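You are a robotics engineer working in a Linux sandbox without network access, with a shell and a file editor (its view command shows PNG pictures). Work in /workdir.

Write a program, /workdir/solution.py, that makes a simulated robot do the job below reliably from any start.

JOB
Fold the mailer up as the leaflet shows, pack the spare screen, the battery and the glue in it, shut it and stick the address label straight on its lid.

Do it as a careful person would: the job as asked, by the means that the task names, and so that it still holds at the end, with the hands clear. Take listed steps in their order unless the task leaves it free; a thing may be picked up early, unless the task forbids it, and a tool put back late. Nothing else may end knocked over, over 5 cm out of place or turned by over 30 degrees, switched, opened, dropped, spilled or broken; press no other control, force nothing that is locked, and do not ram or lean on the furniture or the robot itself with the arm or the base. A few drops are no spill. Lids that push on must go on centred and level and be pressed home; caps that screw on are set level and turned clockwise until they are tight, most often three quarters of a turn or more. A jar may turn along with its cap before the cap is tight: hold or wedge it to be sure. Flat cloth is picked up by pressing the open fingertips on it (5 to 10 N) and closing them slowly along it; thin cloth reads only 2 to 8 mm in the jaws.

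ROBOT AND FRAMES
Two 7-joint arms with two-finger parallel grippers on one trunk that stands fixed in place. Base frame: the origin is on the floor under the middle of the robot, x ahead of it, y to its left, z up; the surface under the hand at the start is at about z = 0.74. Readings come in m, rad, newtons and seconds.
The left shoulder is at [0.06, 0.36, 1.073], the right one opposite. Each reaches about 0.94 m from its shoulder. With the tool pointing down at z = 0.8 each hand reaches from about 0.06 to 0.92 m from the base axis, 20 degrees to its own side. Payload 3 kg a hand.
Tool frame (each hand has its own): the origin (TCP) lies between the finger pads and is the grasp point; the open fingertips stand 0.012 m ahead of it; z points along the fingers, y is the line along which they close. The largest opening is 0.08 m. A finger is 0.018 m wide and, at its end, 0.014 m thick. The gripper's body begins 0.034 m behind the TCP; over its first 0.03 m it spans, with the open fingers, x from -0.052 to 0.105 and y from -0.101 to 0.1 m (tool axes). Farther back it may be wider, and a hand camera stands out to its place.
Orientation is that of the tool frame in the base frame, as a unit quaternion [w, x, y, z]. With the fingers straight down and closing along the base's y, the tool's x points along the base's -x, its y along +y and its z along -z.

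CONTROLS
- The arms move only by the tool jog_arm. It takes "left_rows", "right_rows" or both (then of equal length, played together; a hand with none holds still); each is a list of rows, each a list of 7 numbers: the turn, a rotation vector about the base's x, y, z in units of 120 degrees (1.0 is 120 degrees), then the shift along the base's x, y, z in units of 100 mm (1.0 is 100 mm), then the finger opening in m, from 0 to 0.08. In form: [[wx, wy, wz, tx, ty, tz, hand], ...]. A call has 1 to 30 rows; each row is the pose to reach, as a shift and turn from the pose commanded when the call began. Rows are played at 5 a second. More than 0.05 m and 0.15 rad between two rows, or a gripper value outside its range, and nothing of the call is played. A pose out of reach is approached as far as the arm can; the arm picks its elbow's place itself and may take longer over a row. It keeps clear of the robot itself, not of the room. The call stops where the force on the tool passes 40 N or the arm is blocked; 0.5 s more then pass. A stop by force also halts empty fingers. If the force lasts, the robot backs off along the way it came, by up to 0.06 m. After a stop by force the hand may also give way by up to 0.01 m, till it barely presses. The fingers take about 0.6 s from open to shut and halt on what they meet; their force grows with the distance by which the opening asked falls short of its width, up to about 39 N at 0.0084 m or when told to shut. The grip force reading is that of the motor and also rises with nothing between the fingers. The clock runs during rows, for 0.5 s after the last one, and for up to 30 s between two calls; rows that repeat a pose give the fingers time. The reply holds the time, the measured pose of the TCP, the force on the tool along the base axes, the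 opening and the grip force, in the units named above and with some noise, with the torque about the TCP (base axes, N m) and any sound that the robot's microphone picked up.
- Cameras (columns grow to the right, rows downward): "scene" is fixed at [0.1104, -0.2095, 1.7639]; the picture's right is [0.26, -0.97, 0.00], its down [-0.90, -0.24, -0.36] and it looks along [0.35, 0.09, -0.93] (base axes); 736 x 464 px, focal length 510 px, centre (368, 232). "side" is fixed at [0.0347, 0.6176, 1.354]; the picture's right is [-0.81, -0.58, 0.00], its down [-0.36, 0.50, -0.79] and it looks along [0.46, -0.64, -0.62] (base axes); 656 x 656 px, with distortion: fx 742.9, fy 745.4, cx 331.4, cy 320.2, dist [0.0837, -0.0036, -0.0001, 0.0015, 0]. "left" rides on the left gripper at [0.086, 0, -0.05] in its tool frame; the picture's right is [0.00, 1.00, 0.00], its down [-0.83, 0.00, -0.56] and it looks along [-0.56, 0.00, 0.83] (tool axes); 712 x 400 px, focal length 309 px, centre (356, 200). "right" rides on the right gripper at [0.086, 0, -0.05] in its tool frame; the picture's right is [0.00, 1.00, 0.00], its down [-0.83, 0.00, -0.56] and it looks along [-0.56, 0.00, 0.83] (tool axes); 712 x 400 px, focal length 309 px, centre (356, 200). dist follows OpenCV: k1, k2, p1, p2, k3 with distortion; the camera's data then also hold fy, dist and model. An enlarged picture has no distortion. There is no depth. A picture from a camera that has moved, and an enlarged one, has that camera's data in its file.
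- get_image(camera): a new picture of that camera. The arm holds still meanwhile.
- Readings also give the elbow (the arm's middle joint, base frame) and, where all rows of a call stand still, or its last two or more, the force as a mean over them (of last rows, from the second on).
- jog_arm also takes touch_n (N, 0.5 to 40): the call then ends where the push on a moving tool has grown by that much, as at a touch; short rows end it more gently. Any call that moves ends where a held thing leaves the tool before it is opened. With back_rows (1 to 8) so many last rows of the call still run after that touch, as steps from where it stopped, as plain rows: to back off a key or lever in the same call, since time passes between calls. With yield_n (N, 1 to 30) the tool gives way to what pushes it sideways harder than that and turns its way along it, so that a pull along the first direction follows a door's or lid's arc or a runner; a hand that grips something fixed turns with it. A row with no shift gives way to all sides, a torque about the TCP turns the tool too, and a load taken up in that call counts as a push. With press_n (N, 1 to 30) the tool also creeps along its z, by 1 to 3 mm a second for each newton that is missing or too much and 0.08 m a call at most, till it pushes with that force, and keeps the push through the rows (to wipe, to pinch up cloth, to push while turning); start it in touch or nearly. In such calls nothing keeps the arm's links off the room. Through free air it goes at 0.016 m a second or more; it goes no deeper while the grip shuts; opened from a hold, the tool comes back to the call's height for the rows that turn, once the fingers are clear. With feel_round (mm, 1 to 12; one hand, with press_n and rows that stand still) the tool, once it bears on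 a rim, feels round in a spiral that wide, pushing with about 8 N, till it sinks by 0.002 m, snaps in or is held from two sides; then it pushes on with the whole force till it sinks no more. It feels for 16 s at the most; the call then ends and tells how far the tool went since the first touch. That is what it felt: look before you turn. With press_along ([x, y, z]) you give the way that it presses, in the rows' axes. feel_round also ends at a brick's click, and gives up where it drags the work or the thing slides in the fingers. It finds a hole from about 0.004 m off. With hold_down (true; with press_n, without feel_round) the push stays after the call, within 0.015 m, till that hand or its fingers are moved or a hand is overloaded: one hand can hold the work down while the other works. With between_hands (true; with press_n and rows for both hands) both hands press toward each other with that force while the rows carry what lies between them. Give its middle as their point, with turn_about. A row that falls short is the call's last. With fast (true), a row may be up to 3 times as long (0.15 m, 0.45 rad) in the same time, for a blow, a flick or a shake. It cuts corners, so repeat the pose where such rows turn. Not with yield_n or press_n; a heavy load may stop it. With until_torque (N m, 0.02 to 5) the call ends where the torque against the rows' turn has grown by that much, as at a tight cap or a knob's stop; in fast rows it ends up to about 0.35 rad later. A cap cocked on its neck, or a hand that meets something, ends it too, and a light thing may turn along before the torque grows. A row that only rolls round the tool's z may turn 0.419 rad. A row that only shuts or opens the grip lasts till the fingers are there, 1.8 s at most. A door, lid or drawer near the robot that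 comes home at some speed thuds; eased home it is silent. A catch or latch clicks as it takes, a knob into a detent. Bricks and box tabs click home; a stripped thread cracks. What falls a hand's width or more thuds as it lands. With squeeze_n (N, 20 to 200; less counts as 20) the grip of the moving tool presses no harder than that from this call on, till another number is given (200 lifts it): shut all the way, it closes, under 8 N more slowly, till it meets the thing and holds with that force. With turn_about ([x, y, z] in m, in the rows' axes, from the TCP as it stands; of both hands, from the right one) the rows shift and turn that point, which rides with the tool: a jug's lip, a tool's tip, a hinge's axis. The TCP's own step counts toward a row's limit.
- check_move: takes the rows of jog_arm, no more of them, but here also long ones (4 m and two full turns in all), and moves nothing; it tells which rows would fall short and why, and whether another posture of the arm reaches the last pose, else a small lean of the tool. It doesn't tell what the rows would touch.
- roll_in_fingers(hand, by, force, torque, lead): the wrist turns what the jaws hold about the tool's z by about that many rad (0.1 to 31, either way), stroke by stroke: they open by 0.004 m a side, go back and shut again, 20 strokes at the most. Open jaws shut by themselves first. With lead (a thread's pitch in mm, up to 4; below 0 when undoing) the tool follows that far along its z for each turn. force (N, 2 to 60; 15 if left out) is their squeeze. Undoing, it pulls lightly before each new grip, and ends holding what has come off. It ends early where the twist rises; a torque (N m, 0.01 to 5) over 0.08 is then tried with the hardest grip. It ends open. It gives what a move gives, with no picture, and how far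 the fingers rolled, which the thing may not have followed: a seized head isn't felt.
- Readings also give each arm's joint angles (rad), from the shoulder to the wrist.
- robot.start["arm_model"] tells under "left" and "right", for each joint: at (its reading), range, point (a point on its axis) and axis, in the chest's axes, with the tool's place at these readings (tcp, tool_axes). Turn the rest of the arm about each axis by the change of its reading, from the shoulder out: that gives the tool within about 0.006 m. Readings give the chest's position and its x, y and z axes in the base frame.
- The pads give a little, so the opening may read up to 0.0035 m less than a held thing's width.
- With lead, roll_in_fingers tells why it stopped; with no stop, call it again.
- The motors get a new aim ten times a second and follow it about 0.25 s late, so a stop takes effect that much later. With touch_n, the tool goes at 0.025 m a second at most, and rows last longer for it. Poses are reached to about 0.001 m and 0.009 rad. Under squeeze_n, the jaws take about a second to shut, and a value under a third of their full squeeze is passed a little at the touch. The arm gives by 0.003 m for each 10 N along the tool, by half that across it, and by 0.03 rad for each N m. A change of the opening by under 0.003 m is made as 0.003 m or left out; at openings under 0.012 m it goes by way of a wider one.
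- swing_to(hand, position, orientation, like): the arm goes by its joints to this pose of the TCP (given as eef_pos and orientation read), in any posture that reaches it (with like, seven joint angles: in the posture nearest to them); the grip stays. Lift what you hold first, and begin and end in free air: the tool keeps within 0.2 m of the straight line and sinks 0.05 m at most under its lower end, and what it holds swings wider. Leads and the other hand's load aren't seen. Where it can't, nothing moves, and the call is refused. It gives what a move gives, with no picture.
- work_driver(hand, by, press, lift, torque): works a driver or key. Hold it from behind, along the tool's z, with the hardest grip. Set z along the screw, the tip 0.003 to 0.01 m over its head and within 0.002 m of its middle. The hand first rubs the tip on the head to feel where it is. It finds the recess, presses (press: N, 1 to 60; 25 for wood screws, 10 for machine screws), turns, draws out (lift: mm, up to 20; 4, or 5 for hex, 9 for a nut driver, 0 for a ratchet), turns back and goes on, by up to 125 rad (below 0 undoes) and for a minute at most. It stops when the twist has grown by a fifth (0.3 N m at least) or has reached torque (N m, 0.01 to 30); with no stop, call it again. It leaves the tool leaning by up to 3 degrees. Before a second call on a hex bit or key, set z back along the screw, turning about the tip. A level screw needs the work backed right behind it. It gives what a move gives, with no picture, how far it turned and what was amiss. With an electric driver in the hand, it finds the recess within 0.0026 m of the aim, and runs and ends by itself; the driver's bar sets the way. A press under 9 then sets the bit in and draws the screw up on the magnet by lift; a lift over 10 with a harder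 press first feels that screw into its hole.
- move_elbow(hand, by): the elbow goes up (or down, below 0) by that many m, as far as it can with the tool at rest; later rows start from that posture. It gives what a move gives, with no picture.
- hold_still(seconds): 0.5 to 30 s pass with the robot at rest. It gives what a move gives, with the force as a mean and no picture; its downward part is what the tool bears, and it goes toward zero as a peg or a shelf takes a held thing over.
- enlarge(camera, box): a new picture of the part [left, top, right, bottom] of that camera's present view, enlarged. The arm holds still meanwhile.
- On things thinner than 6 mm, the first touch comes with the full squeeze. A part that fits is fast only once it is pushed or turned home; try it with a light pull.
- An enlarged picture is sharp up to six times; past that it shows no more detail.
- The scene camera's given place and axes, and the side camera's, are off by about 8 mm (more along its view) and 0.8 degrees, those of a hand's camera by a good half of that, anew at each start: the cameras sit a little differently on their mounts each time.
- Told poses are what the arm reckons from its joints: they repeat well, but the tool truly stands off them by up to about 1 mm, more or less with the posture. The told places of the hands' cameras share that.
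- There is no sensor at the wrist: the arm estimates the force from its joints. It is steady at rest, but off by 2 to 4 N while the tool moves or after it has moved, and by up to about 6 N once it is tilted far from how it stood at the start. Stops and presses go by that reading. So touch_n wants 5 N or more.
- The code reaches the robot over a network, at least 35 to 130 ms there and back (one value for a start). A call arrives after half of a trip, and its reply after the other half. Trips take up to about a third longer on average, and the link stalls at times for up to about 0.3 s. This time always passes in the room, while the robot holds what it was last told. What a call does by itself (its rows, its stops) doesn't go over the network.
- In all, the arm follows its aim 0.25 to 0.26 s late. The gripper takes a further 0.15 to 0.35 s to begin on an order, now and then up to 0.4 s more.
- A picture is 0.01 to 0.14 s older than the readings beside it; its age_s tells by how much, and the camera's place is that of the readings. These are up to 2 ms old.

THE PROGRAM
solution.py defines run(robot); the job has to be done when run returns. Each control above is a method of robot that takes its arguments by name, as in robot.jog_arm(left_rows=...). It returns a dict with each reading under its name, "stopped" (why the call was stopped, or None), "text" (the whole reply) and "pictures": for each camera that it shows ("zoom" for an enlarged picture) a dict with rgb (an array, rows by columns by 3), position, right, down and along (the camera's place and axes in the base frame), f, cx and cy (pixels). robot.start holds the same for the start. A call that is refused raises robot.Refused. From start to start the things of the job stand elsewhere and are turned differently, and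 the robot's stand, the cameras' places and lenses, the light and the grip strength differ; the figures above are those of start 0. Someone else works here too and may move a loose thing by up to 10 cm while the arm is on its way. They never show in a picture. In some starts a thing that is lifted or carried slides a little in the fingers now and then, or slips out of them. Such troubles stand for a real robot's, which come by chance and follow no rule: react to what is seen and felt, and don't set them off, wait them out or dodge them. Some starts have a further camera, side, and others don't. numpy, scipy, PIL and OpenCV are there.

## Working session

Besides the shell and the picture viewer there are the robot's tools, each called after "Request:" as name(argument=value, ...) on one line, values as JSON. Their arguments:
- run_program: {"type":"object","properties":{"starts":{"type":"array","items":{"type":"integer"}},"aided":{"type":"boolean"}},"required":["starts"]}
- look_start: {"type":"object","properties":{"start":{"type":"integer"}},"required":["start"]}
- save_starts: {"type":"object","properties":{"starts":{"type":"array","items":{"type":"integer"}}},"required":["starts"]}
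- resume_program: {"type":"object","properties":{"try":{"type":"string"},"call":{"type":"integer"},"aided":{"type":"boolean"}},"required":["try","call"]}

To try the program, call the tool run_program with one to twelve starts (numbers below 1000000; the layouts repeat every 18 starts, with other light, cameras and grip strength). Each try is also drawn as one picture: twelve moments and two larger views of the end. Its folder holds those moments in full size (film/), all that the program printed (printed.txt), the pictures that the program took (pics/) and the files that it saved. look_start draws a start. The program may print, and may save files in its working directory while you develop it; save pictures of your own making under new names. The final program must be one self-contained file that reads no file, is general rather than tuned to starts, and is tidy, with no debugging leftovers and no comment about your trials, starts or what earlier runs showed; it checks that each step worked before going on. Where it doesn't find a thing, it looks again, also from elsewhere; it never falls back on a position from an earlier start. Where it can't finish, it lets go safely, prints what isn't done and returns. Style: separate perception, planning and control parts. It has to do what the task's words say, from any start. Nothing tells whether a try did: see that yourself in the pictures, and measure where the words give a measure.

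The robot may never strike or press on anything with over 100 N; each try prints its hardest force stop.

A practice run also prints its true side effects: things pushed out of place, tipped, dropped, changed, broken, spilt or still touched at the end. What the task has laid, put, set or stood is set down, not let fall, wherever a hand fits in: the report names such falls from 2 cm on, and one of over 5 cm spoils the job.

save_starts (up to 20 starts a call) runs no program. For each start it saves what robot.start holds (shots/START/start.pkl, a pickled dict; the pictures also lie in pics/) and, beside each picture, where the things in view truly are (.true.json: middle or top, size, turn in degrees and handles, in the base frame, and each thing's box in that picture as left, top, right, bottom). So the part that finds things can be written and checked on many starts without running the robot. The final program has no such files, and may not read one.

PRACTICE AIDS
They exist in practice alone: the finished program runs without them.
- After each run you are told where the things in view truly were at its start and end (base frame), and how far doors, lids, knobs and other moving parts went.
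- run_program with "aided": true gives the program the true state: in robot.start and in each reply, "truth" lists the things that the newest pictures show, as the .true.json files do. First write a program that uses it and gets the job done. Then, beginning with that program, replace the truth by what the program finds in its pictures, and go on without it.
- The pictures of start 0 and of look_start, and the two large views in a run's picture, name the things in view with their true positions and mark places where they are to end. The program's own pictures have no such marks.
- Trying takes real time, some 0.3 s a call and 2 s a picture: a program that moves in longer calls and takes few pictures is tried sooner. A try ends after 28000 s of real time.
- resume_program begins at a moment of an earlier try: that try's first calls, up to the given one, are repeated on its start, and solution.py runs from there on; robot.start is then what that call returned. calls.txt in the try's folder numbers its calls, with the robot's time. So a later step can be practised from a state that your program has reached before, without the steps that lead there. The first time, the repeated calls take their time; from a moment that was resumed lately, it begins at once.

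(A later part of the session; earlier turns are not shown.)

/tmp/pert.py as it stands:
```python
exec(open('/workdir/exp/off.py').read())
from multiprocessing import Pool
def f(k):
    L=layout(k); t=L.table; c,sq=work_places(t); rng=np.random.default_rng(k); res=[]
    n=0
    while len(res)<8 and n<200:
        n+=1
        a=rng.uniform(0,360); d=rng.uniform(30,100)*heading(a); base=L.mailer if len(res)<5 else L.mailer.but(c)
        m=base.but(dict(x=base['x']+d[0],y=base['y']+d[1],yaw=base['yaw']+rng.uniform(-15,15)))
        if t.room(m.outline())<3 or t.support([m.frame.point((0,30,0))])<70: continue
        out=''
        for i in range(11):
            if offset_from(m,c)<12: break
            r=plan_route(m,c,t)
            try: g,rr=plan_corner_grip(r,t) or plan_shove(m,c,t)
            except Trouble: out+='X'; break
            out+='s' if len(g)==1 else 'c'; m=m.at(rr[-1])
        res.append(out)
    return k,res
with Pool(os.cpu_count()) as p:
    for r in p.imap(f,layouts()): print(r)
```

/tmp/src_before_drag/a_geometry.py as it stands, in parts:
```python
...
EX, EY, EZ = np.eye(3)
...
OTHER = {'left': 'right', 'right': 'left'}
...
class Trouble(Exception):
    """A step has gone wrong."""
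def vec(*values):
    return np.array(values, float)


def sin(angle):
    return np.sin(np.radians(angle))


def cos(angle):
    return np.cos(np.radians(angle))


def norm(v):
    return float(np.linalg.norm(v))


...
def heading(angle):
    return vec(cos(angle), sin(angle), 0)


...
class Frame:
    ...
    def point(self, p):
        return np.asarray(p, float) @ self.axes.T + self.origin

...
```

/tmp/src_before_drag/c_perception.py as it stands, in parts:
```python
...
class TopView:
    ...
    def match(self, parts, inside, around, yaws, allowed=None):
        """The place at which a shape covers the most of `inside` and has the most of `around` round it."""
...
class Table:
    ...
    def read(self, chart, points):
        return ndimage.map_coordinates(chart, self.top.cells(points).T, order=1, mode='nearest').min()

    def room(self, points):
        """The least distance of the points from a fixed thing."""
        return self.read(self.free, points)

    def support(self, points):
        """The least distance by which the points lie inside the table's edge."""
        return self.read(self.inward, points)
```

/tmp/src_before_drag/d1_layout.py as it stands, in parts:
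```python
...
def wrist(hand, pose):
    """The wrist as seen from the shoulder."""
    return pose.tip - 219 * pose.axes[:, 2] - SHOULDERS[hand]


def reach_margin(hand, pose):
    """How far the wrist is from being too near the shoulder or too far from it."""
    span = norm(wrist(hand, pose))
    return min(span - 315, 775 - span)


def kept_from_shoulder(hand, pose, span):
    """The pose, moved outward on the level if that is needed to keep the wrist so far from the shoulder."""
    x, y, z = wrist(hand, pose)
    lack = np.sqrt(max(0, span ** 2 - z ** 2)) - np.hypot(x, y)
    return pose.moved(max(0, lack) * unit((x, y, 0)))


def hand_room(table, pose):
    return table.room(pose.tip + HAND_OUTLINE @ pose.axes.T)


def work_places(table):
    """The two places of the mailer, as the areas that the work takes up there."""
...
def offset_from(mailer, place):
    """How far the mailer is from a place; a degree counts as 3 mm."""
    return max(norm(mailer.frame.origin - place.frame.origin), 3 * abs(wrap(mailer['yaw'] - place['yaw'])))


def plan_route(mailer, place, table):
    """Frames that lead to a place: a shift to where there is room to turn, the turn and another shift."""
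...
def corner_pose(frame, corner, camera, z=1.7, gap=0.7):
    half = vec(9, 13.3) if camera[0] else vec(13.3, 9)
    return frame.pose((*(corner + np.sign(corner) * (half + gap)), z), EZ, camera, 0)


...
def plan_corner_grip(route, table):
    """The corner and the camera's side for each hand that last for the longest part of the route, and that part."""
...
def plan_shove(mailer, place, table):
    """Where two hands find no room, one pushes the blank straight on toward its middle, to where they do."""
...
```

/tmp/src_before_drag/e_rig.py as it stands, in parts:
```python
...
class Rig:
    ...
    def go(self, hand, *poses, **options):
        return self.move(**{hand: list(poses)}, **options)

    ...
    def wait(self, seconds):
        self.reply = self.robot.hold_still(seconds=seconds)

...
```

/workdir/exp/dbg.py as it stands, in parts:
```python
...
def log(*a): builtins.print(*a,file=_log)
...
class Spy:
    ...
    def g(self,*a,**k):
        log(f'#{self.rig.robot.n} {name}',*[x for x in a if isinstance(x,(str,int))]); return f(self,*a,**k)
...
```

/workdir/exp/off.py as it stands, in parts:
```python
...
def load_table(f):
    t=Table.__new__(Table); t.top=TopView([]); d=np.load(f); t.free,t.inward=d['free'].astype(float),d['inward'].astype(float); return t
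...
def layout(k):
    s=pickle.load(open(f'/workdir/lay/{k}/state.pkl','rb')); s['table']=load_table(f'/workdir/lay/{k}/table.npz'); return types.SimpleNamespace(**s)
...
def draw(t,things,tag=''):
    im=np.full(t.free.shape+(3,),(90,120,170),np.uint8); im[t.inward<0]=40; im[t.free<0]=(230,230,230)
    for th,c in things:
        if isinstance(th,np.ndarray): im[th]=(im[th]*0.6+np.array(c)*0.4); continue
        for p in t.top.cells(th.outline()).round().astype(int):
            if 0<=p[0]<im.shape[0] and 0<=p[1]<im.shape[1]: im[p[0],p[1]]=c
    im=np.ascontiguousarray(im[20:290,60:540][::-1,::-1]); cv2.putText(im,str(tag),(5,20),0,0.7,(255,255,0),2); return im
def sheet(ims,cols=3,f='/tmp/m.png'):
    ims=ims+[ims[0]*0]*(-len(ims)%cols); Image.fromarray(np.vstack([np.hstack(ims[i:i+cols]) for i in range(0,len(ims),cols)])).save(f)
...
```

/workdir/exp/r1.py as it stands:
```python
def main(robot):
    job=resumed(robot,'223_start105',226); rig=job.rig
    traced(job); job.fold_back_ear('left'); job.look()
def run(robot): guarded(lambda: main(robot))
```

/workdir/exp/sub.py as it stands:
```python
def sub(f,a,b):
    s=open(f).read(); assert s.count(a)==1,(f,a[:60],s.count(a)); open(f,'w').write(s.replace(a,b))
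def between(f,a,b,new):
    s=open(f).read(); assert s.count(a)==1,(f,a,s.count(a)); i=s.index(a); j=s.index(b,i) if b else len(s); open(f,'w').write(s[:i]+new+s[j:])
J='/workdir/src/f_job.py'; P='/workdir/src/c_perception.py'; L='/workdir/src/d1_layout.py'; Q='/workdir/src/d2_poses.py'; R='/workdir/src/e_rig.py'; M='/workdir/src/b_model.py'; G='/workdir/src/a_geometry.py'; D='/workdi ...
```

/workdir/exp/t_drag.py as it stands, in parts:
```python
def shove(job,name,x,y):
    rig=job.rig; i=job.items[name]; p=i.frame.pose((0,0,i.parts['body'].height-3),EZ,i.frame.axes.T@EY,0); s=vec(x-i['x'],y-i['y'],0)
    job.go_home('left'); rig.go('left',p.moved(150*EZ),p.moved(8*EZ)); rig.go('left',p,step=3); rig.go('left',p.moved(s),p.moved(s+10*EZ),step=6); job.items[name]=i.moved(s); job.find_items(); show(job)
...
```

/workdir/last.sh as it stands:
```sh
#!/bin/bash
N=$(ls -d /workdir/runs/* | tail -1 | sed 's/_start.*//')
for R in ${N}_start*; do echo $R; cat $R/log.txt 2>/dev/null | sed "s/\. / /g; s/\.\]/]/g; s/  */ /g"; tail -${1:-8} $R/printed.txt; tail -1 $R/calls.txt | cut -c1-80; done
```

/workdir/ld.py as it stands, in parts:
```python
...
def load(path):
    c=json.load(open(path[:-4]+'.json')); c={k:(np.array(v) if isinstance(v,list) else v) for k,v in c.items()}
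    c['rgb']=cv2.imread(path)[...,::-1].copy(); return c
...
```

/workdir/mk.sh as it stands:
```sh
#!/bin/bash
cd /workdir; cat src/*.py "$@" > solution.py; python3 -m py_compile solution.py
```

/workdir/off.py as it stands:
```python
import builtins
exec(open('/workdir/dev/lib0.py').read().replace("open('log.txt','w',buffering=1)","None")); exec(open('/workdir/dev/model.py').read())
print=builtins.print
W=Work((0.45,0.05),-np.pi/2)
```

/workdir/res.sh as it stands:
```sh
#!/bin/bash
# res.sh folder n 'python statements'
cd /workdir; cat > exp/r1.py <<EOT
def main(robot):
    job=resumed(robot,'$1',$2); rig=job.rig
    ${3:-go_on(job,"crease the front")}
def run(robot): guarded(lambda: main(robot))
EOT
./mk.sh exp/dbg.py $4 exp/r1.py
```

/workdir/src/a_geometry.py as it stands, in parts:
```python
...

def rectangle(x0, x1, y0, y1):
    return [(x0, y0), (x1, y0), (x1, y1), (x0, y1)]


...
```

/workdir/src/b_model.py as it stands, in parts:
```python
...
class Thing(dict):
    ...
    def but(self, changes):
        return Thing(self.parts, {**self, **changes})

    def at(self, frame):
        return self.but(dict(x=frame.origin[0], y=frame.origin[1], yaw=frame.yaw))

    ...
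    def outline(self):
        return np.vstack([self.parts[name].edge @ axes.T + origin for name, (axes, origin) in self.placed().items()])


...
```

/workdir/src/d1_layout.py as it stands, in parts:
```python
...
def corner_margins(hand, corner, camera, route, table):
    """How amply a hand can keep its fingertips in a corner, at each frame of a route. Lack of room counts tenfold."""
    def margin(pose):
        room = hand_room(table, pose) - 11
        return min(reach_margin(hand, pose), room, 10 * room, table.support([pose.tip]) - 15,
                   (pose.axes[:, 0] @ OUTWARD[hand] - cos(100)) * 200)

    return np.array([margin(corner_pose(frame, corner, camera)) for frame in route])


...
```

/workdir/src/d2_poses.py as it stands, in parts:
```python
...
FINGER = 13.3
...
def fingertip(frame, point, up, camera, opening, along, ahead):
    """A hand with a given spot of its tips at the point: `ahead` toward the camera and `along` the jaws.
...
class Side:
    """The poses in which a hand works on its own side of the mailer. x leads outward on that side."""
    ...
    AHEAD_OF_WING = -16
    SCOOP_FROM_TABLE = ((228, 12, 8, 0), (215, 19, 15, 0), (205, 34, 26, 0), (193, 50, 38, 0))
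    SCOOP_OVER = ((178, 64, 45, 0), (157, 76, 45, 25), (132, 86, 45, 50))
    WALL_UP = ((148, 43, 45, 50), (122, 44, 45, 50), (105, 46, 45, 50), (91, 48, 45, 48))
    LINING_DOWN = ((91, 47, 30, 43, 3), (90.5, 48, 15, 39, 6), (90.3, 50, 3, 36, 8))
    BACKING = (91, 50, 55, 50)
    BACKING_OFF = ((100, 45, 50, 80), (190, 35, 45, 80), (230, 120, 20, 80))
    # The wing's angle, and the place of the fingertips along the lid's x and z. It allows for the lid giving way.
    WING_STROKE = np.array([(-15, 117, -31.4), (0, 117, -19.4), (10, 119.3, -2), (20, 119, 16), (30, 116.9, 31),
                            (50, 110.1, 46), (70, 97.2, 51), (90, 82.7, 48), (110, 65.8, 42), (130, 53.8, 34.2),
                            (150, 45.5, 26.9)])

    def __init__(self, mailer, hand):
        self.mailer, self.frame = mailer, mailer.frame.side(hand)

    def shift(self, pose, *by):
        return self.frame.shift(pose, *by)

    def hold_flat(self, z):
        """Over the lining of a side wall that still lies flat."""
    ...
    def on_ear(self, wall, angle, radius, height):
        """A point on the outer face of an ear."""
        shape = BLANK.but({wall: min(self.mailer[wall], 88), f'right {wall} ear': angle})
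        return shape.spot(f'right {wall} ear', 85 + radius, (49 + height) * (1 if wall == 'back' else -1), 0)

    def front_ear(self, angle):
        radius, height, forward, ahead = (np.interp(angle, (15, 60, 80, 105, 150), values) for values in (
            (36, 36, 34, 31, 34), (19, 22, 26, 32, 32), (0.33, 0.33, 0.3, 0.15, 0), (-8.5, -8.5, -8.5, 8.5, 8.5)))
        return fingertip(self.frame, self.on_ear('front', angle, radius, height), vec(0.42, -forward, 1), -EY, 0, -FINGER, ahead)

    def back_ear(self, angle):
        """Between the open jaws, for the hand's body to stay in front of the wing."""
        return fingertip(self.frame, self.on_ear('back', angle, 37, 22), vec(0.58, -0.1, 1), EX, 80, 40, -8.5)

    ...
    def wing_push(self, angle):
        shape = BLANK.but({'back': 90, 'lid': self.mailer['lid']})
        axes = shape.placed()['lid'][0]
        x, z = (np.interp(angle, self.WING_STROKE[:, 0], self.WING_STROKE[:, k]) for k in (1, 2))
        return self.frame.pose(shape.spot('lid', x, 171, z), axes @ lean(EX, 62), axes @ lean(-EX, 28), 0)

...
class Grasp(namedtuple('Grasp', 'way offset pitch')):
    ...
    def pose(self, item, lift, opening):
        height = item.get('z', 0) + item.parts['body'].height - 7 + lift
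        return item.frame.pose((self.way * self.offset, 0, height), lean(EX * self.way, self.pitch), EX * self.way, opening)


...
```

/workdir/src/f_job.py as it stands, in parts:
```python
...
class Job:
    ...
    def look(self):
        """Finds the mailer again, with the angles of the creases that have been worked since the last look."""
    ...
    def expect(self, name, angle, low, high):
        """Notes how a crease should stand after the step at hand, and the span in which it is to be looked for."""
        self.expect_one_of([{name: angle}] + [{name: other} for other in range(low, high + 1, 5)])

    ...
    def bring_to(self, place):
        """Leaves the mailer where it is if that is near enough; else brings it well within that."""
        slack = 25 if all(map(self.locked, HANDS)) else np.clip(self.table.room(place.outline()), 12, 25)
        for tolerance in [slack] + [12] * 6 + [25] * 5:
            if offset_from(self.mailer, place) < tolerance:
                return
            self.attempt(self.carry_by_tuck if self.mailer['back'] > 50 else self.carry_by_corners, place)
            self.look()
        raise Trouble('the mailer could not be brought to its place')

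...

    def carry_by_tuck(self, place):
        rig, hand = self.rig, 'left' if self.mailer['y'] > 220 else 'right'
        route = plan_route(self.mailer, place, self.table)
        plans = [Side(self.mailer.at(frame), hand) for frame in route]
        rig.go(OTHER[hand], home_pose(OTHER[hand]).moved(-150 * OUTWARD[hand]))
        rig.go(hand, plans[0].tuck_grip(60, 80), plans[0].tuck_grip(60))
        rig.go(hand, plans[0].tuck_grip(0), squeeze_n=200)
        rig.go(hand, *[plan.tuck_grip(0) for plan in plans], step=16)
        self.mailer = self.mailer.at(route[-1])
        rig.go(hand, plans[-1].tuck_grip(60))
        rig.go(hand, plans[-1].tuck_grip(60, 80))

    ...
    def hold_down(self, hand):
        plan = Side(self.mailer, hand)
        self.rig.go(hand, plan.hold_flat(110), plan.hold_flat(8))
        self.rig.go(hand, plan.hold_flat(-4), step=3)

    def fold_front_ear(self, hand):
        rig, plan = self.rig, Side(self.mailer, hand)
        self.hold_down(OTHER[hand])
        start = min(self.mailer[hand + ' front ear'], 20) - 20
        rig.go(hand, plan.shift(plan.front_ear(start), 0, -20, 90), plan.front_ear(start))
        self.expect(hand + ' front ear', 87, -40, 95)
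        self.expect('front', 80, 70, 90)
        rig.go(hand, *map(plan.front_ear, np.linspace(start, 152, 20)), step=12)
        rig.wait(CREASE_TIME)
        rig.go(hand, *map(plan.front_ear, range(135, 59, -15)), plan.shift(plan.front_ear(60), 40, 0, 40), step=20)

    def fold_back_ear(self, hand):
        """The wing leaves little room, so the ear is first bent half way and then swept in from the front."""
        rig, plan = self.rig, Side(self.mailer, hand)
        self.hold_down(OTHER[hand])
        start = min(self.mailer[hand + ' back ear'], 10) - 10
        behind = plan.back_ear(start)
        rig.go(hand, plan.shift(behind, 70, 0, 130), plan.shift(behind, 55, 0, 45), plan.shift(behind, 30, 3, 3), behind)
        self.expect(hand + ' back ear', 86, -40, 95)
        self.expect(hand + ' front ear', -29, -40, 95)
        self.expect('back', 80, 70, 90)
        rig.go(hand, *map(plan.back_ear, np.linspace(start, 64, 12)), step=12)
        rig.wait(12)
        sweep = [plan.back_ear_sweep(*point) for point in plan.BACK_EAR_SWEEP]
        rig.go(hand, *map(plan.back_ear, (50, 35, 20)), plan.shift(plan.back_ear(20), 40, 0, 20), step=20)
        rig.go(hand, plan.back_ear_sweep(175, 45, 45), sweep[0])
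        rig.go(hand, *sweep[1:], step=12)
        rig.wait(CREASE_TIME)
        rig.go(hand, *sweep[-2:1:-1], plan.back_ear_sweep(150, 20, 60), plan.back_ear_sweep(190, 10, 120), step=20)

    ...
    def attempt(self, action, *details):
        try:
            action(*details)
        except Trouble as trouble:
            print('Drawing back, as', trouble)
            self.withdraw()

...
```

```bash
cd /workdir && cat > /tmp/e.py <<'EOF'
exec(open('/workdir/exp/sub.py').read())
sub(G,'''def rectangle(''','''def interpolated(rows, first):
    """The rest of the row of a table that begins with the given value."""
    keys, *columns = np.transpose(rows)
    return [np.interp(first, keys, column) for column in columns]


def rectangle(''')
sub(Q,'''    WING_STROKE = np.array([(-15, 117, -31.4), (0, 117, -19.4), (10, 119.3, -2), (20, 119, 16), (30, 116.9, 31),
                            (50, 110.1, 46), (70, 97.2, 51), (90, 82.7, 48), (110, 65.8, 42), (130, 53.8, 34.2),
                            (150, 45.5, 26.9)])
''','''    WING_STROKE = ((-15, 117, -31.4), (0, 117, -19.4), (10, 119.3, -2), (20, 119, 16), (30, 116.9, 31), (50, 110.1, 46),
                   (70, 97.2, 51), (90, 82.7, 48), (110, 65.8, 42), (130, 53.8, 34.2), (150, 45.5, 26.9))
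    # The ear's angle, the radius and height of a spot on it, the hand's lean outward and forward, and the spot of its tips.
    FRONT_EAR_STROKE = ((-75, 30, 36, 0, 0.33, FINGER, -8.5), (-55, 36, 19, 0.42, 0.33, -FINGER, -8.5),
                        (15, 36, 19, 0.42, 0.33, -FINGER, -8.5), (60, 36, 22, 0.42, 0.33, -FINGER, -8.5),
                        (80, 34, 26, 0.42, 0.3, -FINGER, -8.5), (105, 31, 32, 0.42, 0.15, -FINGER, 8.5),
                        (150, 34, 32, 0.42, 0, -FINGER, 8.5))
''')
between(Q,'        radius, height, forward, ahead = (np.interp','    def back_ear(self','''        radius, height, outward, forward, *spot = interpolated(self.FRONT_EAR_STROKE, angle)
        return fingertip(self.frame, self.on_ear('front', angle, radius, height), vec(outward, -forward, 1), -EY, 0, *spot)

''')
sub(Q,"x, z = (np.interp(angle, self.WING_STROKE[:, 0], self.WING_STROKE[:, k]) for k in (1, 2))","x, z = interpolated(self.WING_STROKE, angle)")
sub(J,"""        start = min(self.mailer[hand + ' front ear'], 20) - 20
""","""        start = np.interp(self.mailer[hand + ' front ear'], (-90, -42, -36, 20), (-110, -80, -56, 0))
""")
sub(J,"self.expect(hand + ' front ear', 87, -40, 95)","self.expect(hand + ' front ear', 87, -90, 95)")
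sub(J,"self.expect(hand + ' front ear', -29, -40, 95)","self.expect(hand + ' front ear', -29, -90, 95)")
between(J,'        for tolerance in [slack]','    def carry_by_tuck','''        stuck = False
        for tolerance in [slack] + [12] * 6 + [25] * 5:
            before = self.mailer
            if offset_from(before, place) < tolerance:
                return
            self.attempt(self.carry_by_tuck if before['back'] > 50 else partial(self.carry_by_corners, shove=stuck), place)
            self.look()
            stuck = not stuck and offset_from(self.mailer, before) < 3
        raise Trouble('the mailer could not be brought to its place')

    def carry_by_corners(self, place, shove):
        plan = None if shove else plan_corner_grip(plan_route(self.mailer, place, self.table), self.table)
        grip, route = plan or plan_shove(self.mailer, place, self.table)

        def move(frame, *levels, **options):
            poses = {hand: [corner_pose(frame, *grip[hand], z, gap) for z, gap in levels] for hand in grip}
            self.rig.move(**{hand: [kept_from_shoulder(hand, pose, 320) if pose.tip[2] > 50 else pose for pose in poses[hand]]
                             for hand in grip}, **options)

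        move(route[0], (120, 8))
        move(route[0], (12, 8), touch_n=12)
        move(route[0], (4, 7), (1.8, 5), (1.8, 0.7), step=3)
        for frame in route[1:]:
            move(frame, (1.8, 0.7), step=16, touch_n=14)
            self.mailer = self.mailer.at(frame)
        move(route[-1], (2, 4), (20, 6), (100, 6))

''')
EOF
python3 /tmp/e.py; ./mk.sh; cat > /tmp/t.py <<'EOF'
exec(open('/workdir/exp/off.py').read())
f='/workdir/runs/223_start108'; st=pickle.load(open(f+'/state77.pkl','rb')); t=load_table(f+'/table.npz'); m=st['mailer']; c=st['crosswise']
r=plan_route(m,c,t); g,rr=plan_corner_grip(r,t); print(g,len(rr),len(r))
for z in (120,50,20,12,2): print(z,[round(norm(wrist(h,corner_pose(r[0],*g[h],z,8)))) for h in g])
print([round(norm(wrist('right',corner_pose(x,*g['right'])))) for x in rr])
print(plan_shove(m,c,t)[0])
EOF
python3 /tmp/t.py; grep -n "lds" -r exp/off.py | head -2; cat lds.py
```

```text
{'left': ((-73, 208.5), array([0., 1., 0.])), 'right': ((130, -50.5), array([-0., -1., -0.]))} 35 35
120 [714, 291]
50 [717, 298]
20 [720, 306]
12 [722, 309]
2 [723, 312]
[316, 318, 322, 325, 330, 334, 340, 346, 352, 359, 367, 379, 391, 404, 416, 429, 442, 455, 468, 481, 493, 505, 516, 527, 537, 547, 556, 567, 577, 588, 599, 610, 621, 633, 644]
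{'right': ((130, 50.5), array([1., 0., 0.]))}
1:exec(open('/workdir/lds.py').read())
import sys,os,pickle,glob,types
cwd=os.getcwd(); os.chdir('/tmp/w')
src=''.join(open(f).read() for f in sorted(glob.glob('/workdir/src/*.py')))+open('/workdir/exp/dbg.py').read()
exec(compile(src,'all','exec'),globals()); os.chdir(cwd)
```

```bash
cd /workdir && cat > /tmp/e.py <<'EOF'
exec(open('/workdir/exp/sub.py').read())
between(J,'            poses = {hand: [corner_pose(frame, *grip[hand], z, gap)','        move(route[0], (120, 8))','''            self.rig.move(**{hand: [kept_from_shoulder(hand, corner_pose(frame, *grip[hand], *level), 311) for level in levels]
                             for hand in grip}, **options)

''')
sub(L,'''Lack of room counts tenfold."""''','''A lack weighs more than a surplus."""''')
sub(L,'''        room = hand_room(table, pose) - 11
        return min(reach_margin(hand, pose), room, 10 * room, table''','''        reach, room = reach_margin(hand, pose), hand_room(table, pose) - 11
        return min(reach, 3 * reach, room, 10 * room, table''')
EOF
python3 /tmp/e.py; ./mk.sh; nproc; (python3 exp/plans.py 2>&1 | cut -c1-250) ; timeout 400 python3 /tmp/pert.py
```

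```text
2
0 (490, -30) room 37 sup 30 (470, 20) [] ['35/35 room17 reach-3 sup78']
1 (580, -30) room 37 sup 24 (470, 20) [] ['20/31 room96 reach70 sup15', '13/13 room22 reach55 sup43']
2 (640, -30) room 25 sup 27 (500, 50) [] ['13/32 room14 reach62 sup25', '5/21 room75 reach54 sup72', '17/18 room32 reach9 sup105']
3 (590, -30) room 48 sup 31 (470, 20) [] ['22/35 room51 reach44 sup100', '15/15 room106 reach130 sup76']
4 (540, -30) room 35 sup 32 (470, 20) [] ['6/6 room139 reach118 sup87']
5 (540, -30) room 52 sup 26 (470, 20) [] ['SHOVE7/7 room39 reach205 sup241', '27/27 room21 reach83 sup45']
6 (590, 0) room 10 sup 29 (470, 20) [] ['15/37 room28 reach143 sup35', '19/24 room16 reach83 sup68', '8/8 room62 reach123 sup47']
7 (540, -30) room 29 sup 32 (470, 20) [] ['29/29 room12 reach55 sup80']
8 (450, 10) room 21 sup 29 (420, 0) [] ['11/19 room17 reach101 sup193', '10/10 room83 reach53 sup73']
9 (540, 130) room 23 sup 26 (470, 20) [] ['22/38 room68 reach129 sup71', '18/18 room94 reach10 sup34']
10 (490, 20) room 19 sup 24 (470, 130) [] ['13/40 room13 reach77 sup62', '9/29 room18 reach78 sup56', '5/22 room90 reach49 sup32', '18/19 room20 reach15 sup76', '4/4 room92 reach120 sup67']
11 (590, -30) room 24 sup 28 (470, 20) [] ['22/34 room93 reach96 sup48', '13/14 room14 reach47 sup80', '4/4 room94 reach130 sup76']
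12 (530, -80) room 6 sup 16 (460, 20) [] ['21/30 room28 reach35 sup30', '10/11 room19 reach98 sup59', '4/4 room71 reach83 sup58']
13 (540, -10) room 24 sup 26 (470, 90) [] ['19/19 room51 reach26 sup25']
14 (590, 10) room 23 sup 25 (460, 40) [] ['31/31 room27 reach25 sup17']
15 (630, 60) room 11 sup 17 (500, 60) [] ['5/21 room87 reach64 sup58', '18/18 room46 reach103 sup33']
16 (590, 20) room 3 sup 28 (470, 20) [] ['7/33 room23 reach125 sup22', '26/28 room12 reach56 sup20', '5/5 room83 reach141 sup57']
17 (590, -30) room 33 sup 28 (470, 20) [] ['19/33 room40 reach54 sup104', '16/16 room70 reach126 sup59']
(0, ['X', 'c', 'c', 'cc', 'c', 'c', 'c', 'c'])
(1, ['cc', 'cc', 'cc', 'cc', 'ccc', 'c', 'c', 'c'])
(2, ['cscc', 'scc', 'cccc', 'ccscc', 'ccscc', 'cc', 'c', 'c'])
(3, ['cc', 'cc', 'cc', 'cc', 'cc', 'c', 'c', 'c'])
(4, ['c', 'c', 'c', 'c', 'c', 'c', 'c', 'c'])
(5, ['sc', 'c', 'cc', 'c', 'sc', 'c', 'c', 'c'])
(6, ['cccc', 'ccsc', 'cccc', 'ccc', 'cccc', 'c', 'c', 'c'])
(7, ['csc', 'c', 'csc', 'c', 'c', 'c', 'c', 'c'])
(8, ['cc', 'cc', 'cc', 'cc', 'scc', 'c', 'c', 'c'])
(9, ['cc', 'ccc', 'ccc', 'cc', 'cc', 'cc', 'c', 'c'])
(10, ['ccccc', 'ccc', 'sccsccc', 'scccc', 'ccsccc', 'c', 'c', 'c'])
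(11, ['ccc', 'ccc', 'ccc', 'ccc', 'ccc', 'c', 'c', 'c'])
(12, ['ccc', 'cccc', 'cscc', 'cscc', 'ccc', 'c', 'c', 'c'])
(13, ['csc', 'cc', 'cc', 'c', 'c', 'c', 'c', 'c'])
(14, ['c', 'cc', 'csc', 'cc', 'cc', 'c', 'c', 'c'])
(15, ['ccc', 'c', 'cc', 'cc', 'cc', 'cc', 'c', 'c'])
(16, ['ccc', 'ccc', 'cc', 'ccc', 'scc', 'c', 'c', 'c'])
(17, ['cc', 'cc', 'cc', 'cc', 'cc', 'c', 'c', 'c'])
```

```bash
cd /workdir && grep -h "located" runs/2[12]*/log.txt | head -40; cat > /tmp/t.py <<'EOF'
exec(open('/workdir/exp/off.py').read())
k=0
L=layout(k); t=L.table; c,sq=work_places(t); rng=np.random.default_rng(k); res=[]; ims=[]
n=0
while len(res)<14 and n<200:
    n+=1
    a=rng.uniform(0,360); d=rng.uniform(30,100)*heading(a); base=L.mailer
    m=base.but(dict(x=base['x']+d[0],y=base['y']+d[1],yaw=base['yaw']+rng.uniform(-15,15)))
    if t.room(m.outline())<3 or t.support([m.frame.point((0,30,0))])<70: continue
    r=plan_route(m,c,t)
    try: g,rr=plan_corner_grip(r,t) or plan_shove(m,c,t); res.append(len(g))
    except Trouble: res.append('X'); ims.append(draw(t,[(m,(255,200,100))],k))
    print(round(m['x']),round(m['y']),round(m['yaw']),res[-1])
if ims: sheet(ims,2)
EOF
python3 /tmp/t.py
```

```text
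located #41 glue moved 57 err [1. 4. 0.]
located #41 spare screen moved 97 err [ 0. -1. -1.]
located #70 glue moved 67 err [1. 1. 0.]
located #76 glue moved 4 err [0. 7. 1.]
located #110 glue moved 4 err [0. 8. 1.]
located #134 glue moved 4 err [0. 8. 1.]
located #149 glue moved 4 err [-0.  8.  1.]
located #164 glue moved 4 err [0. 8. 1.]
located #179 glue moved 4 err [0. 7. 1.]
located #207 glue moved 4 err [-0.  8.  1.]
located #224 glue moved 4 err [0. 8. 1.]
located #474 spare screen moved 6 err [ -1. -12.  -0.]
located #483 spare screen moved 91 err [ 2. -2. -0.]
located #70 spare screen moved 10 err [ 8. -1.  0.]
located #481 spare screen moved 1 err [ 9. -1.  0.]
located #77 glue moved 68 err [1. 1. 0.]
located #79 battery moved 187 err [-2.  1.  0.]
located #79 spare screen moved 225 err [2. 1. 0.]
located #77 glue moved 69 err [1. 1. 0.]
located #79 battery moved 187 err [-2.  1.  0.]
located #79 spare screen moved 225 err [2. 1. 0.]
located #140 spare screen moved 22 err [-1.  1.  0.]
located #49 spare screen moved 8 err [ 9. -1. -0.]
located #63 glue moved 68 err [ 3. -2. -0.]
located #63 spare screen moved 0 err [ 9. -1. -0.]
located #75 spare screen moved 0 err [ 9. -1. -0.]
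located #95 spare screen moved 0 err [ 9. -1. -0.]
located #505 spare screen moved 1 err [ 8. -1. -0.]
located #69 spare screen moved 12 err [11. -0.  0.]
located #488 spare screen moved 1 err [12. -1. -0.]
located #530 glue moved 74 err [ 1. -2. -0.]
located #544 battery moved 19 err [-1.  3.  1.]
located #571 battery moved 36 err [-1.  2. -0.]
located #598 battery moved 48 err [0. 2. 1.]
315 -311 -78 X
399 -286 -72 2
419 -180 -78 2
360 -204 -93 2
433 -206 -75 2
336 -298 -64 2
335 -206 -85 X
334 -290 -82 X
414 -290 -75 2
385 -169 -92 2
358 -226 -81 2
342 -236 -91 1
334 -285 -74 1
409 -169 -83 2
```

```bash
cd /workdir && cat > /tmp/t.py <<'EOF'
import glob,re,os
for f in sorted(glob.glob('/workdir/runs/*/log.txt')):
    if int(os.path.basename(os.path.dirname(f))[:3])<150: continue
    last=None; acts=[]
    for l in open(f):
        m=re.match(r'#(\d+) look (-?\d+),(-?\d+),(-?\d+)',l)
        if m:
            p=[int(x) for x in m.groups()[1:]]
            if last and max(abs(p[0]-last[0]),abs(p[1]-last[1]))>25 and not any('carry' in a for a in acts): print(f[14:-8],m.group(1),last,p,acts[:3])
            last=p; acts=[]
        elif re.match(r'#\d+ [a-z]',l): acts.append(l.split()[1])
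EOF
python3 /tmp/t.py | tail -30; grep -l "moved" runs/2[12]*/printed.txt | head
```

```text
183_start64 537 [475, 136, -90] [450, 305, -92] ['lock_sides', 'raise_sides', 'press_lining_home']
```

```bash
cd /workdir && cat > /tmp/e.py <<'EOF'
exec(open('/workdir/exp/sub.py').read())
between(L,'    for _, grip, route in sorted(options','def footprint','''    if not options:
        raise Trouble('there is no way to get hold of the blank')
    shoves = [option[1:] for option in sorted(options, key=lambda option: option[0])]
    return next((shove for shove in shoves if plan_corner_grip(plan_route(mailer.at(shove[1][-1]), place, table), table)), shoves[0])


''')
EOF
python3 /tmp/e.py; cat > /tmp/t.py <<'EOF'
exec(open('/workdir/exp/off.py').read())
L=layout(0); t=L.table; c,sq=work_places(t)
for x,y,yaw in ((315,-311,-78),(335,-206,-85),(334,-290,-82)):
    m=L.mailer.but(dict(x=x,y=y,yaw=yaw)); out=''
    for i in range(11):
        if offset_from(m,c)<12: break
        r=plan_route(m,c,t)
        try: g,rr=plan_corner_grip(r,t) or plan_shove(m,c,t)
        except Trouble: out+='X'; break
        out+='s' if len(g)==1 else 'c'; m=m.at(rr[-1])
    print(out)
EOF
python3 /tmp/t.py
cat > exp/bend.py <<'EOF'
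def bend_out(job,hand,to):
    rig=job.rig; plan=Side(job.mailer,hand); job.hold_down(OTHER[hand])
    def p(a,z=40): return plan.frame.pose((85+32*cos(a)-17*sin(a),-52+32*sin(a)+15*cos(a),z),EZ,-EY,0)
    rig.go(hand,p(-15,130),p(-15)); rig.go(hand,*[p(a) for a in range(-20,to-1,-10)],step=10); rig.wait(10)
    rig.go(hand,*[p(a) for a in range(to,-19,10)],p(-20,130),step=14)
    job.expect(hand+' front ear',-29,-90,95); job.look()
EOF
./res.sh 223_start105 246 "job.look(); bend_out(job,'left',-120); traced(job); job.attempt(job.fold_front_ear,'left'); job.look()" exp/bend.py
```

```text
sssssssssss
scc
sssssssssss
```

Request:
resume_program(try="223_start105", call=246, aided=true)

```text
start 105: the program ran to its end; ended at 608 s after 43 calls; force stops 0; side effects: none; picture: runs/226_start105/film.png
truly, at the start (base frame, m): mailer middle [0.611, 0.008, 0.741], turned 71.0 degrees; spare screen middle [0.547, 0.543, 0.748], turned -43.0 degrees; mailer inside top [0.607, 0.01, 0.743], turned 71.0 degrees; battery middle [0.781, 0.216, 0.748], turned -11.0 degrees; glue middle [0.699, 0.396, 0.749], turned -160.0 degrees; address label middle [0.588, -0.315, 0.815], turned -112.0 degrees; mailer left front ear middle [0.651, -0.118, 0.741], turned to -0.0 degrees (shut 90.0, open 0.0); mailer left outer wall middle [0.571, -0.106, 0.741], turned to -0.0 degrees (shut 90.0, open 0.0); mailer left wall top middle [0.559, -0.14, 0.741], turned to -0.0 degrees (shut 90.0, open 0.0); mailer left inner wall middle [0.547, -0.172, 0.741], turned to -0.0 degrees (shut 90.0, open 0.0); mailer front wall middle [0.687, -0.019, 0.741], turned to 0.0 degrees (shut 90.0, open 0.0); mailer left back ear middle [0.5, -0.065, 0.741], turned to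 0.0 degrees (shut 90.0, open 0.0); mailer back wall middle [0.534, 0.036, 0.741], turned to -0.0 degrees (shut 90.0, open 0.0); label feeder middle [0.625, -0.33, 0.777], turned -112.0 degrees; mailer left lid wing middle [0.426, -0.033, 0.741], turned to 0.0 degrees (shut 90.0, open 0.0); mailer right front ear middle [0.722, 0.082, 0.741], turned to -0.0 degrees (shut 90.0, open 0.0)
truly, at the end (base frame, m): mailer middle [0.489, 0.062, 0.741], turned -90.0 degrees; spare screen middle [0.547, 0.543, 0.748], turned -43.0 degrees; mailer inside top [0.493, 0.062, 0.743], turned -90.0 degrees; battery middle [0.701, 0.66, 0.748], turned 0.0 degrees; glue middle [0.74, 0.541, 0.749], turned 0.0 degrees; address label middle [0.588, -0.315, 0.815], turned -112.0 degrees; mailer left lid wing middle [0.558, 0.162, 0.852], turned to 0.1 degrees (shut 90.0, open 0.0); mailer tuck flap middle [0.565, 0.062, 0.928], turned to 11.3 degrees (shut 90.0, open 0.0); mailer lid middle [0.558, 0.062, 0.852], turned to 0.2 degrees (shut 90.0, open 0.0); mailer left front ear middle [0.419, 0.157, 0.771], turned to -62.8 degrees (shut 90.0, open 0.0); mailer left back ear middle [0.523, 0.147, 0.776], turned to 90.6 degrees (shut 90.0, open 0.0); mailer left inner wall middle [0.491, 0.254, 0.742], turned to 0.2 degrees (shut 90.0, open 0.0); mailer right lid wing middle [0.557, -0.039, 0.852], turned to 0.0 degrees (shut 90.0, open 0.0); mailer left wall top middle [0.49, 0.219, 0.742], turned to -0.2 degrees (shut 90.0, open 0.0); mailer left outer wall middle [0.49, 0.183, 0.742], turned to 0.0 degrees (shut 90.0, open 0.0); label feeder middle [0.625, -0.33, 0.777], turned -112.0 degrees
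truly, parts that move: mailer left front ear turns from 90 (shut) to 0 (open) degrees: -0 at the start, -136.6 to -0 on the way, -62.8 at the end; mailer left outer wall turns from 90 (shut) to 0 (open) degrees: -0 at the start, -0 to 0.1 on the way, 0 at the end; mailer left wall top turns from 90 (shut) to 0 (open) degrees: -0 at the start, -0.3 to -0 on the way, -0.2 at the end; mailer left inner wall turns from 90 (shut) to 0 (open) degrees: -0 at the start, -0 to 0.2 on the way, 0.2 at the end; mailer front wall turns from 90 (shut) to 0 (open) degrees: 0 at the start, 0 to 100.4 on the way, 85.6 at the end; mailer left back ear turns from 90 (shut) to 0 (open) degrees: 0 at the start, -20.6 to 152.3 on the way, 90.6 at the end; mailer back wall turns from 90 (shut) to 0 (open) degrees: -0 at the start, -0 to 90.4 on the way, 80 at the end; mailer left lid wing turns from 90 (shut) to 0 (open) degrees: 0 at the start, 0 to 0.1 on the way, 0.1 at the end
Drawing back, as a move was cut short: out of reach
```

```bash
cd /workdir && ./last.sh | cut -c1-220
```

```text
/workdir/runs/226_start105
#257 look 491,59,-91 s0.93 err 2,-3,-1 Lfe=-40(-70) Lbe=97(91) |F3
#273 look 491,59,-91 s0.93 err 2,-3,-1 Lfe=-79(-80) Lbe=97(91) |F22
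#273 fold_front_ear left
#274 r[186 0 10] box[-3 -2 2]y1t0 Rfe=-11 Rbe=-20 F=87 B=80 
#275 r[186 0 -2] re[ 1 -1 7]F[-1 -4 19]o60.1g0 box[-3 -2 2]y1t0 Rfe=-11 Rbe=-20 F=87 B=80 
#276 l[ 63 -87 34] re[ 1 -1 7]F[-2 -4 19]o60.1g0 box[-3 -2 2]y1t0 Lfe=-80 Lbe=91 Rfe=-11 Rbe=-20 F=87 
 #277 ['left hand out of reach, approached as far as the arm can: row 7 (row 7: joint 3, 6 at its end (1 is at the shoulder); short by 0.009 m and 0.07 rad)']
#277 l[ 68 -24 29] re[ 1 -1 7]F[-1 -3 19]o60.1g0 box[-3 -2 2]y1t0 Lfe=-43 Lbe=91 Rfe=-11 Rbe=-20 F=85 
#277 withdraw
#278 l[ 114 -103 160] re[ 1 -1 7]F[-0 -3 18]o60.1g0 box[-3 -2 2]y1t0 Lfe=-63 Lbe=91 Rfe=-11 Rbe=-20 F=86 
#279 r[198 0 160] box[-3 -2 1]y1t0 Lfe=-63 Lbe=91 Rfe=-11 Rbe=-20 F=86 
#280 l[ 114 -103 280] r[198 0 280] box[-3 -2 1]y1t0 T=11 Lfe=-63 Lbe=91 Rfe=-11 Rbe=-20 F=86 
#283 l[176 133 300] r[176 -83 300] box[-3 -2 1]y1t0 T=11 Lbe=91 Rfe=-11 Rbe=-20 
#286 l[174 -87 300] r[174 137 300] box[-3 -2 1]y1t0 T=11 Lfe=-63 Lbe=91 Rbe=-20 
#289 l[211 -43 330] r[329 -37 330] box[-3 -2 1]y1t0 T=11 Lfe=-63 Lbe=91 
#289 look 491,59,-91 s0.93 err 2,-3,-1 F=85 Lfe=-63(-63) Lbe=97(91) |F20 lim(0.0, 'lq6#277')
Drawing back, as a move was cut short: out of reach
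289 608.2 s jog_arm
```

```bash
cd /workdir && cat > solution.py <<'EOF'
def run(robot):
    r=robot.hold_still(seconds=0.5)
    print({t['name'][7:]:round(t['now']) for t in r['truth'] if 'now' in t and abs(t['now'])>2}, r['left_joint angles'], r['left_eef_pos'], r['left_opening'], r['left_contact_force'])
    for c in ('left','right','scene'): robot.get_image(camera=c)
EOF
ls runs/223_start105/
```

```text
calls.txt
film
film.png
log.txt
pics
printed.txt
solution.py
state106.pkl
state122.pkl
state138.pkl
state155.pkl
state175.pkl
state194.pkl
state210.pkl
state226.pkl
state246.pkl
state261.pkl
state276.pkl
state291.pkl
state306.pkl
state321.pkl
state336.pkl
state57.pkl
state7.pkl
state75.pkl
table.npz
truth106.pkl
truth122.pkl
truth138.pkl
truth155.pkl
truth175.pkl
truth194.pkl
truth210.pkl
truth226.pkl
truth246.pkl
truth261.pkl
truth276.pkl
truth291.pkl
truth306.pkl
truth321.pkl
truth336.pkl
truth57.pkl
truth75.pkl
```

Request:
resume_program(try="223_start105", call=230, aided=true)

```text
start 105: the program ran to its end; ended at 464 s after 4 calls; force stops 0; side effects: order mailer left front ear is still touched; order mailer left back ear is still touched; order mailer right inner is still touched; picture: runs/227_start105/film.png
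truly, at the start (base frame, m): mailer middle [0.611, 0.008, 0.741], turned 71.0 degrees; spare screen middle [0.547, 0.543, 0.748], turned -43.0 degrees; mailer inside top [0.607, 0.01, 0.743], turned 71.0 degrees; battery middle [0.781, 0.216, 0.748], turned -11.0 degrees; glue middle [0.699, 0.396, 0.749], turned -160.0 degrees; address label middle [0.588, -0.315, 0.815], turned -112.0 degrees; mailer left front ear middle [0.651, -0.118, 0.741], turned to -0.0 degrees (shut 90.0, open 0.0); mailer left outer wall middle [0.571, -0.106, 0.741], turned to -0.0 degrees (shut 90.0, open 0.0); mailer left wall top middle [0.559, -0.14, 0.741], turned to -0.0 degrees (shut 90.0, open 0.0); mailer left inner wall middle [0.547, -0.172, 0.741], turned to -0.0 degrees (shut 90.0, open 0.0); mailer front wall middle [0.687, -0.019, 0.741], turned to 0.0 degrees (shut 90.0, open 0.0); mailer left back ear middle [0.5, -0.065, 0.741], turned to 0.0 degrees (shut 90.0, open 0.0); mailer back wall middle [0.534, 0.036, 0.741], turned to -0.0 degrees (shut 90.0, open 0.0); label feeder middle [0.625, -0.33, 0.777], turned -112.0 degrees; mailer left lid wing middle [0.426, -0.033, 0.741], turned to 0.0 degrees (shut 90.0, open 0.0); mailer right front ear middle [0.722, 0.082, 0.741], turned to -0.0 degrees (shut 90.0, open 0.0)
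truly, at the end (base frame, m): mailer middle [0.486, 0.063, 0.743], turned -90.0 degrees; spare screen middle [0.547, 0.543, 0.748], turned -43.0 degrees; mailer inside top [0.49, 0.063, 0.744], turned -90.0 degrees; battery middle [0.701, 0.66, 0.748], turned 0.0 degrees; glue middle [0.74, 0.541, 0.749], turned 0.0 degrees; address label middle [0.588, -0.315, 0.815], turned -112.0 degrees; mailer right inner wall middle [0.487, -0.129, 0.741], turned to 0.2 degrees (shut 90.0, open 0.0); mailer left outer wall middle [0.485, 0.184, 0.744], turned to 0.1 degrees (shut 90.0, open 0.0); mailer right wall top middle [0.487, -0.094, 0.741], turned to -0.2 degrees (shut 90.0, open 0.0); mailer left wall top middle [0.485, 0.219, 0.745], turned to -0.3 degrees (shut 90.0, open 0.0); mailer left back ear middle [0.514, 0.157, 0.774], turned to 62.1 degrees (shut 90.0, open 0.0); mailer left front ear middle [0.415, 0.159, 0.773], turned to -54.5 degrees (shut 90.0, open 0.0); mailer right outer wall middle [0.487, -0.058, 0.741], turned to 0.8 degrees (shut 90.0, open 0.0); mailer left inner wall middle [0.484, 0.254, 0.746], turned to 0.2 degrees (shut 90.0, open 0.0); mailer right back ear middle [0.542, -0.042, 0.773], turned to -20.6 degrees (shut 90.0, open 0.0); mailer right front ear middle [0.43, -0.044, 0.771], turned to -11.1 degrees (shut 90.0, open 0.0)
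truly, parts that move: mailer left front ear turns from 90 (shut) to 0 (open) degrees: -0 at the start, -54.5 to -0 on the way, -54.5 at the end; mailer left outer wall turns from 90 (shut) to 0 (open) degrees: -0 at the start, -0 to 0.1 on the way, 0.1 at the end; mailer left wall top turns from 90 (shut) to 0 (open) degrees: -0 at the start, -0.3 to -0 on the way, -0.3 at the end; mailer left inner wall turns from 90 (shut) to 0 (open) degrees: -0 at the start, -0 to 0.2 on the way, 0.2 at the end; mailer front wall turns from 90 (shut) to 0 (open) degrees: 0 at the start, 0 to 87.1 on the way, 87.1 at the end; mailer left back ear turns from 90 (shut) to 0 (open) degrees: 0 at the start, -20.6 to 62.1 on the way, 62.1 at the end; mailer back wall turns from 90 (shut) to 0 (open) degrees: -0 at the start, -0 to 90.4 on the way, 90.2 at the end; mailer left lid wing turns from 90 (shut) to 0 (open) degrees: 0 at the start, 0 to 0.1 on the way, 0.1 at the end
{'left back ear': 62, 'left front ear': -54, 'right back ear': -21, 'right front ear': -11} [0.463, 0.407, -0.058, 2.461, 1.651, 0.461, -2.775] [0.4662, 0.1774, 0.7671] 0.0799 [1.8, 3.3, -1.9]
```

Request:
resume_program(try="223_start105", call=233, aided=true)

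```text
start 105: the program ran to its end; ended at 482 s after 4 calls; force stops 0; side effects: order mailer right inner is still touched; picture: runs/228_start105/film.png
truly, at the start (base frame, m): mailer middle [0.611, 0.008, 0.741], turned 71.0 degrees; spare screen middle [0.547, 0.543, 0.748], turned -43.0 degrees; mailer inside top [0.607, 0.01, 0.743], turned 71.0 degrees; battery middle [0.781, 0.216, 0.748], turned -11.0 degrees; glue middle [0.699, 0.396, 0.749], turned -160.0 degrees; address label middle [0.588, -0.315, 0.815], turned -112.0 degrees; mailer left front ear middle [0.651, -0.118, 0.741], turned to -0.0 degrees (shut 90.0, open 0.0); mailer left outer wall middle [0.571, -0.106, 0.741], turned to -0.0 degrees (shut 90.0, open 0.0); mailer left wall top middle [0.559, -0.14, 0.741], turned to -0.0 degrees (shut 90.0, open 0.0); mailer left inner wall middle [0.547, -0.172, 0.741], turned to -0.0 degrees (shut 90.0, open 0.0); mailer front wall middle [0.687, -0.019, 0.741], turned to 0.0 degrees (shut 90.0, open 0.0); mailer left back ear middle [0.5, -0.065, 0.741], turned to 0.0 degrees (shut 90.0, open 0.0); mailer back wall middle [0.534, 0.036, 0.741], turned to -0.0 degrees (shut 90.0, open 0.0); label feeder middle [0.625, -0.33, 0.777], turned -112.0 degrees; mailer left lid wing middle [0.426, -0.033, 0.741], turned to 0.0 degrees (shut 90.0, open 0.0); mailer right front ear middle [0.722, 0.082, 0.741], turned to -0.0 degrees (shut 90.0, open 0.0)
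truly, at the end (base frame, m): mailer middle [0.486, 0.063, 0.742], turned -90.0 degrees; spare screen middle [0.547, 0.543, 0.748], turned -43.0 degrees; mailer inside top [0.49, 0.063, 0.743], turned -90.0 degrees; battery middle [0.701, 0.66, 0.748], turned 0.0 degrees; glue middle [0.74, 0.541, 0.749], turned 0.0 degrees; address label middle [0.588, -0.315, 0.815], turned -112.0 degrees; mailer right inner wall middle [0.488, -0.129, 0.741], turned to 0.3 degrees (shut 90.0, open 0.0); mailer right wall top middle [0.487, -0.094, 0.741], turned to -0.3 degrees (shut 90.0, open 0.0); mailer left back ear middle [0.521, 0.165, 0.772], turned to 35.1 degrees (shut 90.0, open 0.0); mailer left wall top middle [0.485, 0.219, 0.742], turned to -0.3 degrees (shut 90.0, open 0.0); mailer left outer wall middle [0.485, 0.184, 0.742], turned to 0.1 degrees (shut 90.0, open 0.0); mailer left inner wall middle [0.484, 0.254, 0.742], turned to 0.2 degrees (shut 90.0, open 0.0); mailer right outer wall middle [0.487, -0.058, 0.741], turned to -0.0 degrees (shut 90.0, open 0.0); mailer left lid wing middle [0.532, 0.164, 0.853], turned to 0.1 degrees (shut 90.0, open 0.0); mailer right back ear middle [0.543, -0.042, 0.773], turned to -20.6 degrees (shut 90.0, open 0.0); mailer right front ear middle [0.43, -0.044, 0.772], turned to -11.1 degrees (shut 90.0, open 0.0)
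truly, parts that move: mailer left front ear turns from 90 (shut) to 0 (open) degrees: -0 at the start, -54.8 to -0 on the way, -30.3 at the end; mailer left outer wall turns from 90 (shut) to 0 (open) degrees: -0 at the start, -0 to 0.1 on the way, 0.1 at the end; mailer left wall top turns from 90 (shut) to 0 (open) degrees: -0 at the start, -0.3 to -0 on the way, -0.3 at the end; mailer left inner wall turns from 90 (shut) to 0 (open) degrees: -0 at the start, -0 to 0.2 on the way, 0.2 at the end; mailer front wall turns from 90 (shut) to 0 (open) degrees: 0 at the start, 0 to 87.1 on the way, 87.1 at the end; mailer left back ear turns from 90 (shut) to 0 (open) degrees: 0 at the start, -20.6 to 62.4 on the way, 35.1 at the end; mailer back wall turns from 90 (shut) to 0 (open) degrees: -0 at the start, -0 to 90.4 on the way, 90.2 at the end; mailer left lid wing turns from 90 (shut) to 0 (open) degrees: 0 at the start, 0 to 0.1 on the way, 0.1 at the end
{'left back ear': 35, 'right back ear': -21, 'right front ear': -11} [0.449, 0.463, -0.098, 2.316, 2.417, 0.284, -1.922] [0.5291, 0.216, 0.7757] 0.0 [-0.2, -0.2, -1.8]
```

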